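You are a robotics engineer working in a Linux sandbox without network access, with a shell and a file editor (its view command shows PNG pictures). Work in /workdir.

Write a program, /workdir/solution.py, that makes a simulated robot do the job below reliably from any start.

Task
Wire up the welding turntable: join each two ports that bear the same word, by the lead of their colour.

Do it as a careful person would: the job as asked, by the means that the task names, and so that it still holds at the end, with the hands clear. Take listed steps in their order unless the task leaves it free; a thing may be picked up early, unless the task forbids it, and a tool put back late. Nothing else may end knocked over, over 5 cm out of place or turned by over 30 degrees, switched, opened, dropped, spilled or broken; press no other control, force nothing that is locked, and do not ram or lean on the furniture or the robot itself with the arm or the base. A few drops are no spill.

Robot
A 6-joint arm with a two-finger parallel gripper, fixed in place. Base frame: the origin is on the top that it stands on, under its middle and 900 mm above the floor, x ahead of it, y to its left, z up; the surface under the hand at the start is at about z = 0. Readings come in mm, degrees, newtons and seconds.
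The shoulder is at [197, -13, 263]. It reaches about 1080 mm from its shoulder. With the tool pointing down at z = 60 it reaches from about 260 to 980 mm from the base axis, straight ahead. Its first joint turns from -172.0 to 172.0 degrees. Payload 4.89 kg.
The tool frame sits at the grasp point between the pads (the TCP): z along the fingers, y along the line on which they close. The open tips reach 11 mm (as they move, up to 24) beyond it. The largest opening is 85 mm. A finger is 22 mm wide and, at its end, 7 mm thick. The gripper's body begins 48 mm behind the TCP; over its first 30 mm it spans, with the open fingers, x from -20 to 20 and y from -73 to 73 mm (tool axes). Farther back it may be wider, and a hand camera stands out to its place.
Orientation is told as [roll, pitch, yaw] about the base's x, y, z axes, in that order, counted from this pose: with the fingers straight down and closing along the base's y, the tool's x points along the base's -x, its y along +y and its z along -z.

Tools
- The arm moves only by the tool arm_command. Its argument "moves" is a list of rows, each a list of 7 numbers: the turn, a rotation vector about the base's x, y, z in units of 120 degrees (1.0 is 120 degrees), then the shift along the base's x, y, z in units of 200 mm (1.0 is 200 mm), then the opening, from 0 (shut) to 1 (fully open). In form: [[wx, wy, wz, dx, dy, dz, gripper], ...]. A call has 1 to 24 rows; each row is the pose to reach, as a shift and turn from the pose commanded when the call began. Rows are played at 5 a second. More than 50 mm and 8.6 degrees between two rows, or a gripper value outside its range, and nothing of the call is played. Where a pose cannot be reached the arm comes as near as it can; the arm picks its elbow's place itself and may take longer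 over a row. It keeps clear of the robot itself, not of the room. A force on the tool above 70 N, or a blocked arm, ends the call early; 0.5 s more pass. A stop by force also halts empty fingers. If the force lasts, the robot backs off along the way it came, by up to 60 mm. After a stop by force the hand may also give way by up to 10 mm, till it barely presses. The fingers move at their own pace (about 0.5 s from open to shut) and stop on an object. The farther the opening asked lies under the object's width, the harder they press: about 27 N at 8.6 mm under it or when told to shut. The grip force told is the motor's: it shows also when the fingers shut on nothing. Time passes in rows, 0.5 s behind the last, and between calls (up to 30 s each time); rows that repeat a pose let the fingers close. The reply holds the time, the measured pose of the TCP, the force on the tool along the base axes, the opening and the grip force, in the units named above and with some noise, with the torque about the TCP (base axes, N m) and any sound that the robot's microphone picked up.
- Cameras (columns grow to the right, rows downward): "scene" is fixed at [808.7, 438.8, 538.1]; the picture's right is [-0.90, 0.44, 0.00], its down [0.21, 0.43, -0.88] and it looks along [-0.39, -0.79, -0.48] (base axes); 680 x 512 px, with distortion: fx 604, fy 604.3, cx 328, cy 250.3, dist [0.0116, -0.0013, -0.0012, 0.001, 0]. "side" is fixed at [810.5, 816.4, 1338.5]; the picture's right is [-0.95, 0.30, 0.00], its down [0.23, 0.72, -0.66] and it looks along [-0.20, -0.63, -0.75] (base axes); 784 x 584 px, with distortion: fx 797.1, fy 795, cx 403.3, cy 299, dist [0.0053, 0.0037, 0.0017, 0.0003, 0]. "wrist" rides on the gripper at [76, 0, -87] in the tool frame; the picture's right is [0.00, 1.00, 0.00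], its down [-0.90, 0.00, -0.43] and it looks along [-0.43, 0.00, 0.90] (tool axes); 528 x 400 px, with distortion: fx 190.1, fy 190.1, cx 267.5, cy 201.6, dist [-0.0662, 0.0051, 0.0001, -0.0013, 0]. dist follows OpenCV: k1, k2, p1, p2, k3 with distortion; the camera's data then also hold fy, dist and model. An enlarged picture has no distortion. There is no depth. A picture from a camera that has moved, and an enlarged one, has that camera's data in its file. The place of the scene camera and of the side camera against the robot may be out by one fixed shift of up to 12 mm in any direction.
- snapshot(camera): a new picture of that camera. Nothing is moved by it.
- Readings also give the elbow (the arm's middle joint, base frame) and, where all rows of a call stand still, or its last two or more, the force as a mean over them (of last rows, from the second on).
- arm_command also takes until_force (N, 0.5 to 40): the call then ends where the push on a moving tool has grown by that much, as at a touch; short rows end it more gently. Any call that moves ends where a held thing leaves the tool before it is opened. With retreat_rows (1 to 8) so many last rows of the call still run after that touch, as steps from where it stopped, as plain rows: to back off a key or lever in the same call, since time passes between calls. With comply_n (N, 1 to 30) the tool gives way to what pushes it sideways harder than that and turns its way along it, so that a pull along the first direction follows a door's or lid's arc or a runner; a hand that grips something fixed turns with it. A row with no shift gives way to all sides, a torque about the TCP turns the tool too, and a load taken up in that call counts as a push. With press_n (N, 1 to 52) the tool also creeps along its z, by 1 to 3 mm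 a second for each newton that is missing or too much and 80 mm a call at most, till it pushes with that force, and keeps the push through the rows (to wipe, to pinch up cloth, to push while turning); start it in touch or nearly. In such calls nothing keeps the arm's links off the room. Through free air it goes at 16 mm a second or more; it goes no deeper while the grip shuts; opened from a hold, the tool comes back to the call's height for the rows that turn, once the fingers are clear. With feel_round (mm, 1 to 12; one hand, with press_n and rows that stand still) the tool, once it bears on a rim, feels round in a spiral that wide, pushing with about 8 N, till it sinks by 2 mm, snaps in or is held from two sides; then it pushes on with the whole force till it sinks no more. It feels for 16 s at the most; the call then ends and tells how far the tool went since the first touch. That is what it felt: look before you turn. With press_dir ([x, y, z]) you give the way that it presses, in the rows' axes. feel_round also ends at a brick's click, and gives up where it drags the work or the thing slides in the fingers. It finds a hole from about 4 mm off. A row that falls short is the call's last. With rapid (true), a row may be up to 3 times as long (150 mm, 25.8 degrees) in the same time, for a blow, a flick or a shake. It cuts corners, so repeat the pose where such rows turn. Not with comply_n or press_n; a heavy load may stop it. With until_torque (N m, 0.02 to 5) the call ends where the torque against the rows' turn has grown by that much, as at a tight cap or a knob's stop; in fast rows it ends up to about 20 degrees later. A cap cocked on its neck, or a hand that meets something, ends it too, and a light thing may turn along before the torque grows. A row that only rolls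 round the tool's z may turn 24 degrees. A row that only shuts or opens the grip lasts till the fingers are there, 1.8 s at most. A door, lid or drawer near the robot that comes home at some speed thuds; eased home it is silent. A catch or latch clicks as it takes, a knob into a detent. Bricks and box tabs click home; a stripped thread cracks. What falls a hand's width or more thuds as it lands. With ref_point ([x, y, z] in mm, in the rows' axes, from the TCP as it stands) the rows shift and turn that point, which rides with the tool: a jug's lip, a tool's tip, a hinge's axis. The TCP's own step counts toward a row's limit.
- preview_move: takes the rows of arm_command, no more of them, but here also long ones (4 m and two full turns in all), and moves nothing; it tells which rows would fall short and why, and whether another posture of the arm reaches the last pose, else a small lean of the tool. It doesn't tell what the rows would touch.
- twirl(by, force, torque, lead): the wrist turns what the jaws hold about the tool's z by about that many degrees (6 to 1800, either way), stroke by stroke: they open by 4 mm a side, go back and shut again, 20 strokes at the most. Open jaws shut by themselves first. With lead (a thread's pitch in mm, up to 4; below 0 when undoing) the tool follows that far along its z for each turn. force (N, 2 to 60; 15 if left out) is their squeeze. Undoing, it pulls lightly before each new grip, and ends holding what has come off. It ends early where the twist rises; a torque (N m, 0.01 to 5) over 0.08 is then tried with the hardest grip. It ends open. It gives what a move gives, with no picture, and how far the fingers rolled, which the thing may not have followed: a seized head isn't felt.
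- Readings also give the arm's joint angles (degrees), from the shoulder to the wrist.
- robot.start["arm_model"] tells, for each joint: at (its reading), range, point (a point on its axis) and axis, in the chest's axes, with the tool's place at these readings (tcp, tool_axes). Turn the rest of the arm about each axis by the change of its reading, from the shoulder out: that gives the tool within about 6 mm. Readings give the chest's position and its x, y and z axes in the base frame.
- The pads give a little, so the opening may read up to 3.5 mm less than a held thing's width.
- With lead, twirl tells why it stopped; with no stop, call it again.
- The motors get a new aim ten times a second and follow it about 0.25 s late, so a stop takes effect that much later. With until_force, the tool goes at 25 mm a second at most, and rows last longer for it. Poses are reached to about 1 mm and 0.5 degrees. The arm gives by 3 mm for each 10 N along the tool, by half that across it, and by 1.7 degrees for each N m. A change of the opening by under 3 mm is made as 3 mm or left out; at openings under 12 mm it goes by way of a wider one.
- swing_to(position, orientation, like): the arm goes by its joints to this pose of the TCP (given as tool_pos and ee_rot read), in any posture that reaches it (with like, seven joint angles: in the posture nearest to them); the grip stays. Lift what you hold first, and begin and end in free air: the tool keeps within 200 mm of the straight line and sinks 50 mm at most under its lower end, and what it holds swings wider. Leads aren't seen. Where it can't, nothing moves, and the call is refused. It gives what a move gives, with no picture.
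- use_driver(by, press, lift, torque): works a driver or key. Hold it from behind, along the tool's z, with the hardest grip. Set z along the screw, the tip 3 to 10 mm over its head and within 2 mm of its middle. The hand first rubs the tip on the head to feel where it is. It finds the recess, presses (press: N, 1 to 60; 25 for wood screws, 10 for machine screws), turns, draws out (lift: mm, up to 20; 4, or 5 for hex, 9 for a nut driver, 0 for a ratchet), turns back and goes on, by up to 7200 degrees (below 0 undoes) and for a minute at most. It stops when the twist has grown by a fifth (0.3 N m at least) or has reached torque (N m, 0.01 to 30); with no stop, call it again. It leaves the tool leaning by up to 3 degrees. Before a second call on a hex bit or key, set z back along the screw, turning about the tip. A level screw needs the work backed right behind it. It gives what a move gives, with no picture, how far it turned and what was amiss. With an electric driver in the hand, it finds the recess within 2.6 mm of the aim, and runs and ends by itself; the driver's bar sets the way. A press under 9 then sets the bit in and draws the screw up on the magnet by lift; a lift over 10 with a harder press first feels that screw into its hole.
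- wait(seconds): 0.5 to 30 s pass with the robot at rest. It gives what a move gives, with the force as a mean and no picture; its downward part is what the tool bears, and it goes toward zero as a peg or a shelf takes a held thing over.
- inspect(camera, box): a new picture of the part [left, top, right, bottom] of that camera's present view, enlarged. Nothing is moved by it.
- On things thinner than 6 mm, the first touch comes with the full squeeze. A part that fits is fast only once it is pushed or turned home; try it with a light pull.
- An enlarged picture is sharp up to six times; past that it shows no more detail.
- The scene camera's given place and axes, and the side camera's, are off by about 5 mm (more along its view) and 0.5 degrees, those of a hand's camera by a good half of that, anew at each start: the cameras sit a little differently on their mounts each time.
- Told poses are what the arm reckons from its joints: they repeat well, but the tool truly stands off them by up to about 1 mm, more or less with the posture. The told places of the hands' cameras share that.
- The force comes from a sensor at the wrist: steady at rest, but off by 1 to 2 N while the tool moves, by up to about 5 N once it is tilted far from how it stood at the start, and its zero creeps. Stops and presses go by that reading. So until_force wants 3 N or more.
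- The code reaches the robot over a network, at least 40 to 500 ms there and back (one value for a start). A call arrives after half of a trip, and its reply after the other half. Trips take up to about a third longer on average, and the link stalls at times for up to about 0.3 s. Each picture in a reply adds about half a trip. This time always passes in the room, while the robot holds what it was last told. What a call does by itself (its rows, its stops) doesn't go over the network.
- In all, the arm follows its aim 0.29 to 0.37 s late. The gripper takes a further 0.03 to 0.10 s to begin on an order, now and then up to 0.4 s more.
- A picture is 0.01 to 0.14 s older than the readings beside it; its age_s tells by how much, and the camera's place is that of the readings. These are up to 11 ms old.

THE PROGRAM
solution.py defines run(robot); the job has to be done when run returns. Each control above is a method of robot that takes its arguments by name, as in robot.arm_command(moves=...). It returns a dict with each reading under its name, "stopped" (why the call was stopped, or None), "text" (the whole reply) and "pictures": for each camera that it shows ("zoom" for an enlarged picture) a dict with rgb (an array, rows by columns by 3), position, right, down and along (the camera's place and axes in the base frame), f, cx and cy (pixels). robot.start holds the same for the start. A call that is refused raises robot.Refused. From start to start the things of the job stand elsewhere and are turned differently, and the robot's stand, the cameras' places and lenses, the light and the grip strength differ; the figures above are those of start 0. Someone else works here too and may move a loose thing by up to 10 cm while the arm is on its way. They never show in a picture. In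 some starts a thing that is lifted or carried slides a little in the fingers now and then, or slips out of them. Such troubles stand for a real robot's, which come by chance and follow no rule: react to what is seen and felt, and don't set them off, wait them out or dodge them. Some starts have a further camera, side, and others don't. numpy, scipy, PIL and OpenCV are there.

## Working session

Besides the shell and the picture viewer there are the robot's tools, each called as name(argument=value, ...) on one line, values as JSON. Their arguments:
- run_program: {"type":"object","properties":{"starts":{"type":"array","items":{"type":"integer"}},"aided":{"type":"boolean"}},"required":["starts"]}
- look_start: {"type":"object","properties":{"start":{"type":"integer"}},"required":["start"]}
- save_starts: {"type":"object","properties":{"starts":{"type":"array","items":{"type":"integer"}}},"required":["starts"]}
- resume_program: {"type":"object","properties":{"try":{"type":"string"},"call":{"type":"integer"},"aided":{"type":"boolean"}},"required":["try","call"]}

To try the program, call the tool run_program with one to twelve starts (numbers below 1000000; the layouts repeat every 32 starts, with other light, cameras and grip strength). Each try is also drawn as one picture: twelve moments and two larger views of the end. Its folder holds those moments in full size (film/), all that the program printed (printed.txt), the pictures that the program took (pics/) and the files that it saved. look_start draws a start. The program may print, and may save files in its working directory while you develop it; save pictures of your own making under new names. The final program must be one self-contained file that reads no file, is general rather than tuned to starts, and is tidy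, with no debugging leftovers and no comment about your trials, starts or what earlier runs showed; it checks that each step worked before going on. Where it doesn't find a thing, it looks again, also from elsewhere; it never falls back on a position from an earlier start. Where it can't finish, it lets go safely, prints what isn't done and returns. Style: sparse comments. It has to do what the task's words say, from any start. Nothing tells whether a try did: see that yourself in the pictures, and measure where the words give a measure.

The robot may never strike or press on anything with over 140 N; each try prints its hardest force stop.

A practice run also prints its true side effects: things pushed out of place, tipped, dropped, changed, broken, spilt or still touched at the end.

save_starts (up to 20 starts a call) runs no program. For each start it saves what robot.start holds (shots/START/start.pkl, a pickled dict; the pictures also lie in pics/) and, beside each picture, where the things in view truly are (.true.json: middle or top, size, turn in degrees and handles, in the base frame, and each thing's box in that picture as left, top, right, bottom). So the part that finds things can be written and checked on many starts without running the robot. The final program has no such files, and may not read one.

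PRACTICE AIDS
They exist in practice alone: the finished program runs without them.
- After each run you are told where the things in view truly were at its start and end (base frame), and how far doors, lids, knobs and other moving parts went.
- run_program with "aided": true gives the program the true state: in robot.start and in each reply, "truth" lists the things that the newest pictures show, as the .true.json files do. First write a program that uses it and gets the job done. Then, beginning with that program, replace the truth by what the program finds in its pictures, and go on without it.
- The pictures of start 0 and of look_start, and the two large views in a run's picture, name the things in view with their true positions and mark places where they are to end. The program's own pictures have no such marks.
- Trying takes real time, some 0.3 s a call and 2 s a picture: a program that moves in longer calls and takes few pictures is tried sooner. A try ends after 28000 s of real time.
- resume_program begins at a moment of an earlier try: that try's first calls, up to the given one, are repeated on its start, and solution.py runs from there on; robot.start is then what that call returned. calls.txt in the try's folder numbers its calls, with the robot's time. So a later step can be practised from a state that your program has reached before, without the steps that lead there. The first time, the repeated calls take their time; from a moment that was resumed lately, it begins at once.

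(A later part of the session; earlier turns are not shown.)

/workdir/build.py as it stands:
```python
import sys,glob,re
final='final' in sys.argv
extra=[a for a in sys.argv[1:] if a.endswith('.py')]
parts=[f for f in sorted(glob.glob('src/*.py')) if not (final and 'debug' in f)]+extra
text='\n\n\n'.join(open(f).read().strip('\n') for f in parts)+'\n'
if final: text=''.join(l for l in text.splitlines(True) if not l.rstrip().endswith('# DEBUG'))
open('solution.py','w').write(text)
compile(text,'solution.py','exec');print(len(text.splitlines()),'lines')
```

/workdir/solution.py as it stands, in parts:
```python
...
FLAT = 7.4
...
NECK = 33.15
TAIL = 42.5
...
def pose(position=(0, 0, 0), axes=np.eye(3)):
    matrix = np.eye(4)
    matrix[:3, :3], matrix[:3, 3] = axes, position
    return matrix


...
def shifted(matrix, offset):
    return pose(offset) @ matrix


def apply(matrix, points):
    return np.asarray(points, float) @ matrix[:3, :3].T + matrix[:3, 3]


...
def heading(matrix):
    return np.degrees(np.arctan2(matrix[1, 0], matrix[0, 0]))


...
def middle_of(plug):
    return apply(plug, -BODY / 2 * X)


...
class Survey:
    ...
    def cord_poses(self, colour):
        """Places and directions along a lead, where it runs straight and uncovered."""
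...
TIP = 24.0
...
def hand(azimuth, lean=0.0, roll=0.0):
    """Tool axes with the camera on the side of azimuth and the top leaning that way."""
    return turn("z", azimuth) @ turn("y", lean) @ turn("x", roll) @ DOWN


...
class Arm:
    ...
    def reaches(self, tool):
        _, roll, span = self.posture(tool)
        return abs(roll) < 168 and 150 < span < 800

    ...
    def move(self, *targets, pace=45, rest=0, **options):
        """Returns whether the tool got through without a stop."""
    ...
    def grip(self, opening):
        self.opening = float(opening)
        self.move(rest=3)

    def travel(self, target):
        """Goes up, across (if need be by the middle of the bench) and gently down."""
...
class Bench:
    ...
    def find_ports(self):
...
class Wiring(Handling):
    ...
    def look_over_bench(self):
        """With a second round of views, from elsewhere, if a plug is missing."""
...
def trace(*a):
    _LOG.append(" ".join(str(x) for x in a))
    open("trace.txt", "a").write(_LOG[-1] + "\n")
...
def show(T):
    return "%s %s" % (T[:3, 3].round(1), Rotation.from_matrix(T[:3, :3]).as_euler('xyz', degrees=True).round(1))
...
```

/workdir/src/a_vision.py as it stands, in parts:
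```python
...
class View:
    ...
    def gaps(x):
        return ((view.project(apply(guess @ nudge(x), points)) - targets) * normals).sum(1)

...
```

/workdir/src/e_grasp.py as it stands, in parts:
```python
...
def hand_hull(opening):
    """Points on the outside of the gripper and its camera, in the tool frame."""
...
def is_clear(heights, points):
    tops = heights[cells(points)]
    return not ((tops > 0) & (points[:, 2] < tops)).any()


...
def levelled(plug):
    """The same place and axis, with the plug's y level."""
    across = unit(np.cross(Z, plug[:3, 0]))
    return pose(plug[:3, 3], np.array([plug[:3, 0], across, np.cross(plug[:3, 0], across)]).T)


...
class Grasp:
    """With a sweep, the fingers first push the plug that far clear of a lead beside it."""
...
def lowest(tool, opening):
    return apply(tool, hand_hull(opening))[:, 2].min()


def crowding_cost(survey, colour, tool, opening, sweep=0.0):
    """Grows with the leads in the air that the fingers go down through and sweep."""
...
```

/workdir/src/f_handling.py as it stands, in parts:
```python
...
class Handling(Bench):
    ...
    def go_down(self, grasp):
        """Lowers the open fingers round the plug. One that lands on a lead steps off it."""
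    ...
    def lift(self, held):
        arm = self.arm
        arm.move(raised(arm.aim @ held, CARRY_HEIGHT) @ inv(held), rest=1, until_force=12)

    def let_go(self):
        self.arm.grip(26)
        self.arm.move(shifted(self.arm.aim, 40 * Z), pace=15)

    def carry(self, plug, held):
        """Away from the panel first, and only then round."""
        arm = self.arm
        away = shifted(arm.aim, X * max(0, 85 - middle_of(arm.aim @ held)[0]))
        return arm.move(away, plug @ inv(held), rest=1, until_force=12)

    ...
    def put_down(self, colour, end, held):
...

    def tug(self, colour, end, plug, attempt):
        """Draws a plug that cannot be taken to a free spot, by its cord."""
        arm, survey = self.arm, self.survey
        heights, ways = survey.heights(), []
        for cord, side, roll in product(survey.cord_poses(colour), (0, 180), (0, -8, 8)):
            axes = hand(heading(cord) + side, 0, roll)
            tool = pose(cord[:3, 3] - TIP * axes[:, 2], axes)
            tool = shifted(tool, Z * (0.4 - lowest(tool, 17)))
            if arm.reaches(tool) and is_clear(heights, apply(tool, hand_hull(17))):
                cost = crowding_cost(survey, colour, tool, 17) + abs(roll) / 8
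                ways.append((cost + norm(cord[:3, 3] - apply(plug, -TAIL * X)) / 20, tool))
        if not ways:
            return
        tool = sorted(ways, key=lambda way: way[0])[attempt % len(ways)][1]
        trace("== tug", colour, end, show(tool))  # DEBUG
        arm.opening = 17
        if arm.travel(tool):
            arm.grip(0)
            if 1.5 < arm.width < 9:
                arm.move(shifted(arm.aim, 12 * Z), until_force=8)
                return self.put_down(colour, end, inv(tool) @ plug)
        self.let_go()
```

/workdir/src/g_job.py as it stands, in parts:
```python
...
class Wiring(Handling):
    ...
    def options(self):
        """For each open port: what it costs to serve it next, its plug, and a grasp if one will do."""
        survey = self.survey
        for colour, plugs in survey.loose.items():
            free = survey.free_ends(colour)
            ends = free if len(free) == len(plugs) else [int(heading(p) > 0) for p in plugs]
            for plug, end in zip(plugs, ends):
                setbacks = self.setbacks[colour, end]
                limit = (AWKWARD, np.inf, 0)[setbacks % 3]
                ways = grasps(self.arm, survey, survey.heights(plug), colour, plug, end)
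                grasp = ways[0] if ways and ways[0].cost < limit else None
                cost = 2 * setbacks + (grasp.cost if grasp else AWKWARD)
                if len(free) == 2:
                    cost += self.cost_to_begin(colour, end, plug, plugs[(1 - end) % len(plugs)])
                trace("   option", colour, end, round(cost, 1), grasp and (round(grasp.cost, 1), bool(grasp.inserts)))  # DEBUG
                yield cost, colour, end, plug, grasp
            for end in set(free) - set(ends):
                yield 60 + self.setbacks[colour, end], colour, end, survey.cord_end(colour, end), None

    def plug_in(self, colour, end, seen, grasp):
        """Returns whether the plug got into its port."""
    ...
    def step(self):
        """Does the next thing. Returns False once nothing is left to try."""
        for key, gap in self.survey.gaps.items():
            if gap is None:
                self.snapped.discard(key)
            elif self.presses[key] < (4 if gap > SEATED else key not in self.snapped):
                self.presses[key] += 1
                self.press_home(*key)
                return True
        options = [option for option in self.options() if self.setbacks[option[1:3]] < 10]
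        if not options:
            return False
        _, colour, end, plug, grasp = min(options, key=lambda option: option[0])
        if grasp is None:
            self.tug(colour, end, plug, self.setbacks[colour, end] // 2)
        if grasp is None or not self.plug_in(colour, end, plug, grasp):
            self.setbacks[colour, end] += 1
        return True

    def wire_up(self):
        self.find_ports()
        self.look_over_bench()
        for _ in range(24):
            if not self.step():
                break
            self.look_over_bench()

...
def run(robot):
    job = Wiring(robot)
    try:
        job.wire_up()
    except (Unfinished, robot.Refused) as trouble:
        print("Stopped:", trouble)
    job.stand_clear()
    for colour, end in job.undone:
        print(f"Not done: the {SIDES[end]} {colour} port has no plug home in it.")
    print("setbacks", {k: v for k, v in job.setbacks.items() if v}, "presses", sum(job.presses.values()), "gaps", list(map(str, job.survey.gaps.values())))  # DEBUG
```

View /workdir/pics/m.jpg

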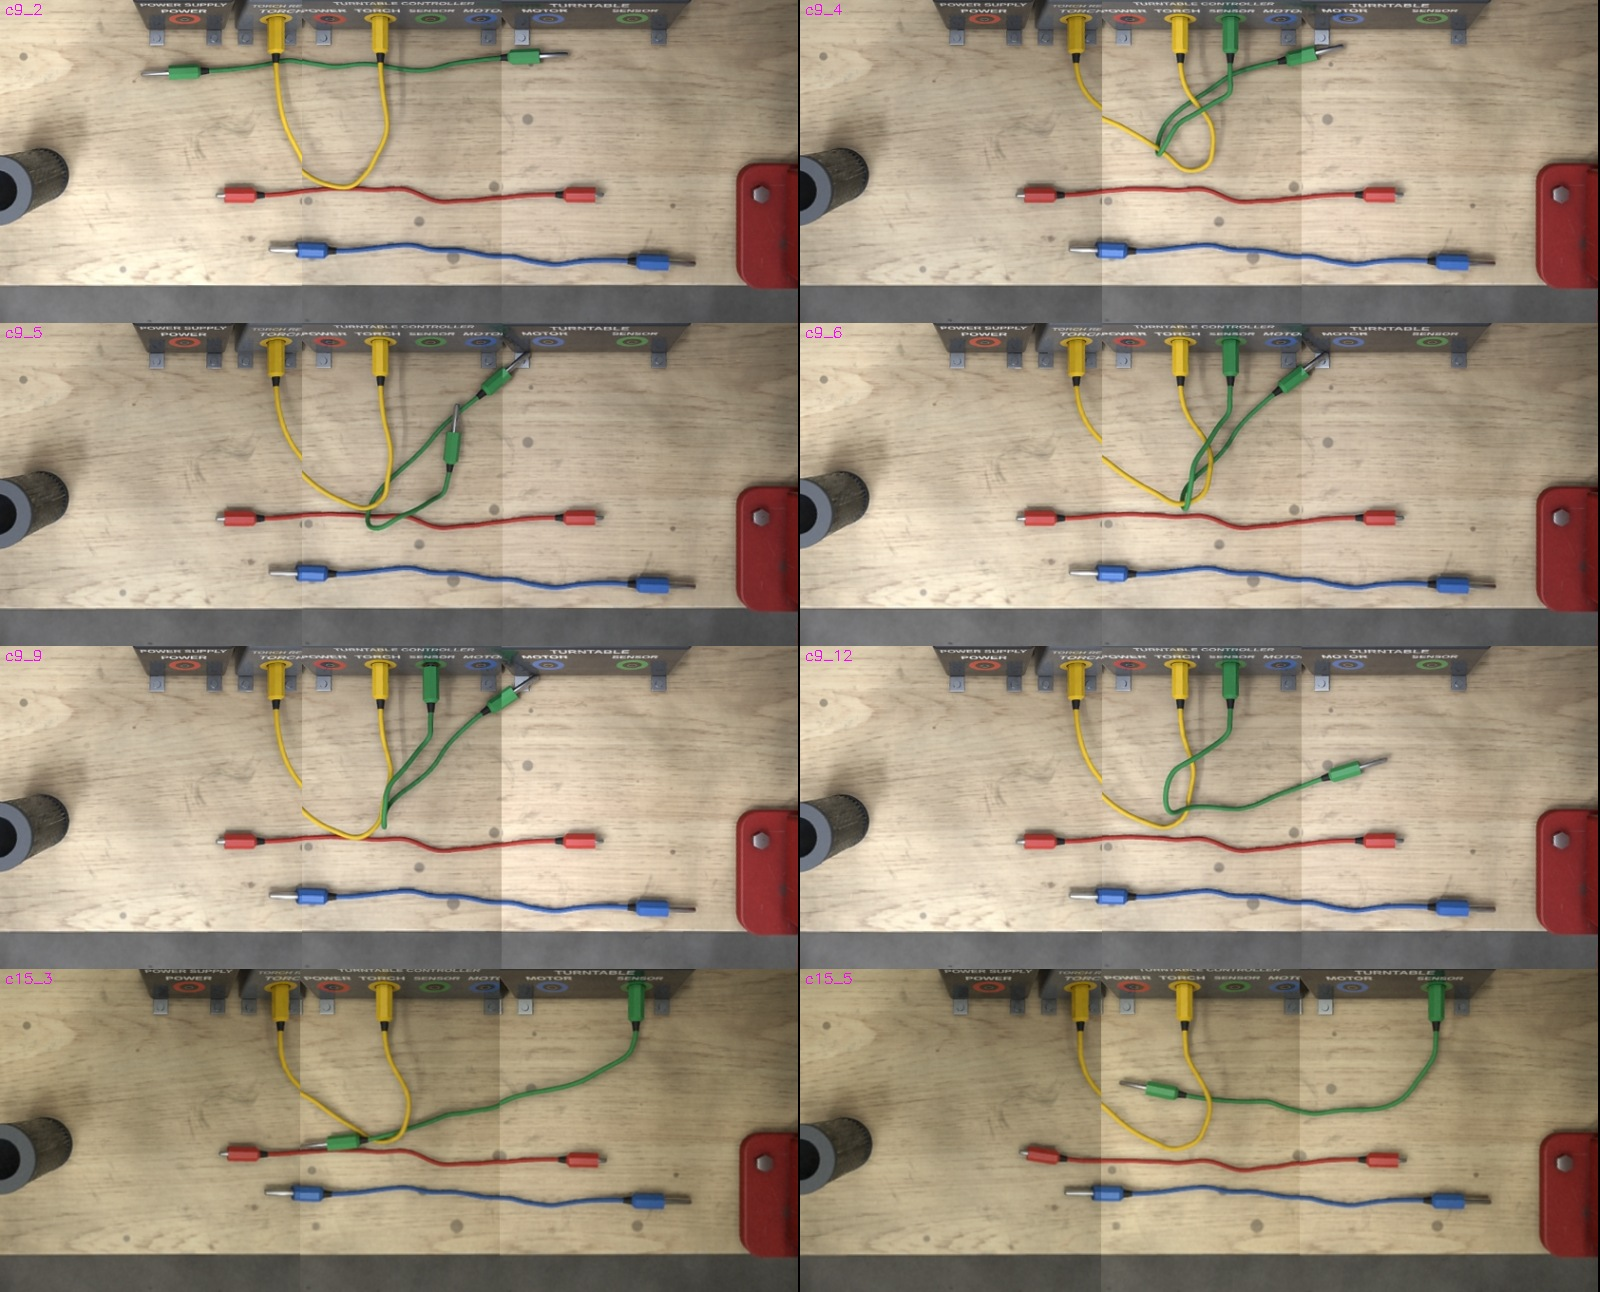

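```bash
cd /workdir && python3 build.py final && cp solution.py safe_v1.py && python3 - <<'E'
def sub(f,a,b):
    s=open(f).read(); assert s.count(a)==1,(f,a,s.count(a)); open(f,'w').write(s.replace(a,b))
def cut(f,a,b,new):
    s=open(f).read(); i=s.index(a); j=s.index(b,i) if b else len(s); open(f,'w').write(s[:i]+new+s[j:])
H='src/f_handling.py'
sub(H,'return arm.move(away, plug @ inv(held), rest=1, until_force=12)','return arm.move(away, plug @ inv(held), rest=1, until_force=6)')
sub(H,'@ inv(held), rest=1, until_force=12)','@ inv(held), rest=1, until_force=6)')
cut(H,'    def tug(',None,'''    def tug(self, colour, end, plug, attempt):
        """Draws a plug that cannot be taken to a free spot, by its cord."""
        arm = self.arm
        ways = cord_grasps(arm, self.survey, colour, plug)
        if not ways:
            return
        grasp = ways[attempt % len(ways)]
        trace("== tug", colour, end, show(grasp.tool), round(grasp.cost, 1))  # DEBUG
        arm.opening = grasp.opening
        if arm.travel(shifted(grasp.tool, 60 * Z)) and self.go_down(grasp):
            arm.grip(0)
            if 1.5 < arm.width < 10:
                arm.move(shifted(arm.aim, 12 * Z), until_force=6)
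                return self.put_down(colour, end, grasp.held)
        self.let_go()

    def roll_out(self, plug):
        """Rolls a plug away from the panel under the shut fingers. Returns whether there was room."""
        arm, middle = self.arm, middle_of(plug)
        tip = np.array([max(15, middle[0] - 8), middle[1], middle[2] + FLAT + 8])
        for azimuth, lean in ((0, 10), (180, -10), (0, 22), (180, -22)):
            axes = hand(azimuth, lean)
            tool = pose(tip - TIP * axes[:, 2], axes)
            if arm.reaches(tool) and is_clear(self.survey.fixed, apply(tool, hand_hull(0))):
                trace("== roll", show(plug), azimuth, lean)  # DEBUG
                arm.opening = 0
                if arm.travel(tool):
                    arm.move(shifted(tool, -14 * Z), pace=3, until_force=4)
                    run = middle[0] - tip[0] + 10
                    arm.move(shifted(arm.aim, -1.5 * Z), pace=3)
                    arm.move(shifted(arm.aim, (2 * run, 0, -run * np.tan(np.radians(abs(lean))))), pace=4)
                arm.move(shifted(arm.aim, 40 * Z), pace=15)
                return True
        return False
''')
s=open('src/e_grasp.py').read()
s+='''

def cord_grasps(arm, survey, colour, plug):
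    """The ways to take this plug by its collar or by the cord in line with it, best first."""
    plug, heights, hull = levelled(plug), survey.heights(plug), hand_hull(17)
    found = []
    for cord in (plug @ pose(-(NECK + 13) * X), *survey.cord_poses(colour)):
        offset = inv(plug) @ cord
        astray = abs(offset[0, 3] + TAIL) / 25 + abs(offset[1, 3]) / 12 + 2 * abs(offset[1, 0])
        ways = []
        for side, lean, roll in product((0, 180), (0, -20, 20), (0, -8, 8)):
            axes = hand(heading(cord) + side, lean, roll)
            tool = pose(cord[:3, 3] * (1, 1, 0) - TIP * axes[:, 2], axes)
            tool = shifted(tool, Z * (0.6 - lowest(tool, 17)))
            if astray < 15 and arm.reaches(tool) and is_clear(heights, apply(tool, hull)):
                cost = astray + crowding_cost(survey, colour, tool, 17) + abs(roll) / 8 + abs(lean) / 20
                ways.append(Grasp(tool, inv(tool) @ plug, 17, False, cost))
        found += sorted(ways, key=lambda grasp: grasp.cost)[:1]
    return sorted(found, key=lambda grasp: grasp.cost)
'''
open('src/e_grasp.py','w').write(s)
E
cat > exp/roll.py <<'E'
def run(robot):
    job = Wiring(robot)
    job.find_ports()
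    job.look_over_bench()
    for k in range(5):
        near = [(middle_of(p)[0], c, p) for c, ps in job.survey.loose.items() for p in ps if middle_of(p)[0] < 40]
        print([(c, middle_of(p).round().tolist(), round(heading(p))) for _, c, p in near])
        if not near: break
        _, c, p = min(near, key=lambda n: n[0])
        print("roll", c, job.roll_out(p))
        job.look_over_bench()
E
python3 build.py exp/roll.py
```

```text
1221 lines
1301 lines
```

run_program(starts=[15,18])

```text
start 15: the program ran to its end; ended at 250 s after 109 calls; force stops 0; side effects: none; picture: runs/012_start15/film.png
truly, at the start (base frame, mm): red lead middle [570.0, -152.0, 3.0]; red plug middle [694.0, -281.0, 7.0], turned -136.0 degrees; red plug middle [446.0, -23.0, 7.0], turned -136.0 degrees; yellow lead middle [423.0, -213.0, 5.0]; yellow plug middle [580.0, -312.0, 8.0], turned -119.0 degrees; yellow plug middle [282.0, -88.0, 8.0], turned -129.0 degrees; blue lead middle [552.0, -74.0, 3.0]; blue plug middle [682.0, -210.0, 7.0], turned -136.0 degrees; blue plug middle [421.0, 63.0, 7.0], turned -136.0 degrees; green lead middle [533.0, -320.0, 5.0]; green plug middle [685.0, -431.0, 7.0], turned -124.0 degrees; green plug middle [395.0, -191.0, 12.0], turned -128.0 degrees; right workbench drawer middle [372.0, -82.0, -122.0], slid to 0.0 (shut 0.0, open 415.0); vice jaw middle [333.0, 220.0, 70.0], slid to 0.0 (shut 0.0, open 80.0)
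truly, at the end (base frame, mm): red lead middle [570.0, -152.0, 3.0]; red plug middle [694.0, -281.0, 7.0], turned -136.0 degrees; red plug middle [446.0, -23.0, 7.0], turned -136.0 degrees; yellow lead middle [424.0, -212.0, 5.0]; yellow plug middle [580.0, -313.0, 7.0], turned -115.0 degrees; yellow plug middle [284.0, -87.0, 8.0], turned -127.0 degrees; blue lead middle [552.0, -74.0, 3.0]; blue plug middle [682.0, -210.0, 7.0], turned -136.0 degrees; blue plug middle [421.0, 63.0, 7.0], turned -136.0 degrees; green lead middle [533.0, -320.0, 5.0]; green plug middle [685.0, -431.0, 7.0], turned -124.0 degrees; green plug middle [396.0, -190.0, 12.0], turned -129.0 degrees; fresh filter middle [837.0, -436.0, 43.0], turned 135.0 degrees; brass wing nut middle [799.0, -611.0, 91.0], turned 135.0 degrees; intake cowl middle [858.0, -669.0, 162.0], turned 135.0 degrees; extractor housing middle [858.0, -669.0, 96.0], turned 135.0 degrees
truly, parts that move: right workbench drawer slides from 0 (shut) to 415 (open) mm: 0 at the start, 0 to 0 on the way, 0 at the end; vice jaw slides from 0 (shut) to 80 (open) mm: 0 at the start, 0 to 0 on the way, 0 at the end; left workbench drawer slides from 0 (shut) to 415 (open) mm: 0 at the start, 0 to 0 on the way, 0 at the end; vice screw bar turns from 0 (shut) to 200 (open) degrees: -0 at the start, -0 to -0 on the way, -0 at the end
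[('yellow', [10.0, 245.0, 7.0], 92), ('green', [14.0, 94.0, 7.0], 88)]
roll yellow True
[('yellow', [11.0, 244.0, 7.0], 96), ('green', [15.0, 94.0, 7.0], 88)]
roll yellow True
[('yellow', [11.0, 244.0, 7.0], 96), ('green', [15.0, 94.0, 7.0], 88)]
roll yellow True
[('yellow', [12.0, 245.0, 7.0], 96), ('green', [15.0, 94.0, 7.0], 88)]
roll yellow True
[('yellow', [12.0, 245.0, 7.0], 96), ('green', [15.0, 94.0, 7.0], 88)]
roll yellow True

start 18: the program ran to its end; ended at 126 s after 64 calls; force stops 0; side effects: none; picture: runs/012_start18/film.png
truly, at the start (base frame, mm): red lead middle [497.0, 302.0, 3.0]; red plug middle [676.0, 303.0, 7.0], turned -90.0 degrees; red plug middle [318.0, 301.0, 7.0], turned -90.0 degrees; yellow lead middle [453.0, 191.0, 3.0]; yellow plug middle [642.0, 195.0, 7.0], turned -89.0 degrees; yellow plug middle [264.0, 188.0, 7.0], turned -89.0 degrees; blue lead middle [503.0, 354.0, 3.0]; blue plug middle [691.0, 364.0, 7.0], turned -87.0 degrees; blue plug middle [314.0, 345.0, 7.0], turned -87.0 degrees; green lead middle [349.0, 160.0, 3.0]; green plug middle [537.0, 145.0, 7.0], turned -95.0 degrees; green plug middle [160.0, 175.0, 7.0], turned -95.0 degrees
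truly, at the end (base frame, mm): red lead middle [497.0, 302.0, 3.0]; red plug middle [676.0, 303.0, 7.0], turned -90.0 degrees; red plug middle [318.0, 301.0, 7.0], turned -90.0 degrees; yellow lead middle [453.0, 191.0, 3.0]; yellow plug middle [642.0, 195.0, 7.0], turned -89.0 degrees; yellow plug middle [264.0, 188.0, 7.0], turned -89.0 degrees; blue lead middle [503.0, 354.0, 3.0]; blue plug middle [691.0, 364.0, 7.0], turned -87.0 degrees; blue plug middle [314.0, 345.0, 7.0], turned -87.0 degrees; green lead middle [349.0, 179.0, 8.0]; green plug middle [537.0, 170.0, 7.0], turned 86.0 degrees; green plug middle [163.0, 202.0, 7.0], turned -106.0 degrees; vice jaw middle [30.0, 390.0, 70.0], slid to 0.0 (shut 0.0, open 80.0); vice screw bar middle [30.0, 465.0, 46.0], turned to -0.0 degrees (shut 0.0, open 200.0); right workbench drawer middle [271.0, 205.0, -122.0], slid to 0.0 (shut 0.0, open 415.0)
truly, parts that move: right workbench drawer slides from 0 (shut) to 415 (open) mm: 0 at the start, 0 to 0 on the way, 0 at the end; vice jaw slides from 0 (shut) to 80 (open) mm: 0 at the start, 0 to 0 on the way, 0 at the end; vice screw bar turns from 0 (shut) to 200 (open) degrees: -0 at the start, -0 to -0 on the way, -0 at the end
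[('green', [18.0, -109.0, 7.0], -92)]
roll green True
[('green', [27.0, -109.0, 7.0], -92)]
roll green True
[]
```

```bash
cd /workdir && python3 - <<'E'
def sub(f,a,b):
    s=open(f).read(); assert s.count(a)==1,(f,a,s.count(a)); open(f,'w').write(s.replace(a,b))
G='src/g_job.py'
sub(G,'''        if grasp is None:
            self.tug(colour, end, plug, self.setbacks[colour, end] // 2)
        if grasp is None or not self.plug_in(colour, end, plug, grasp):
            self.setbacks[colour, end] += 1
        return True
''','''        setbacks = self.setbacks[colour, end]
        if grasp is None:
            if not (14 < middle_of(plug)[0] < 42 and setbacks % 3 < 2 and self.roll_out(plug)):
                self.tug(colour, end, plug, setbacks // 3)
        if grasp is None or not self.plug_in(colour, end, plug, grasp):
            self.setbacks[colour, end] += 1
        return True
''')
sub(G,', "gaps", list(map(str, job.survey.gaps.values())))',', "gaps", min(job.survey.gaps.values(), key=lambda g: g or 0), max(job.survey.gaps.values(), key=lambda g: g or 0))')
sub(G,'range(24)','range(30)')
E
python3 build.py
```

```text
1290 lines
```

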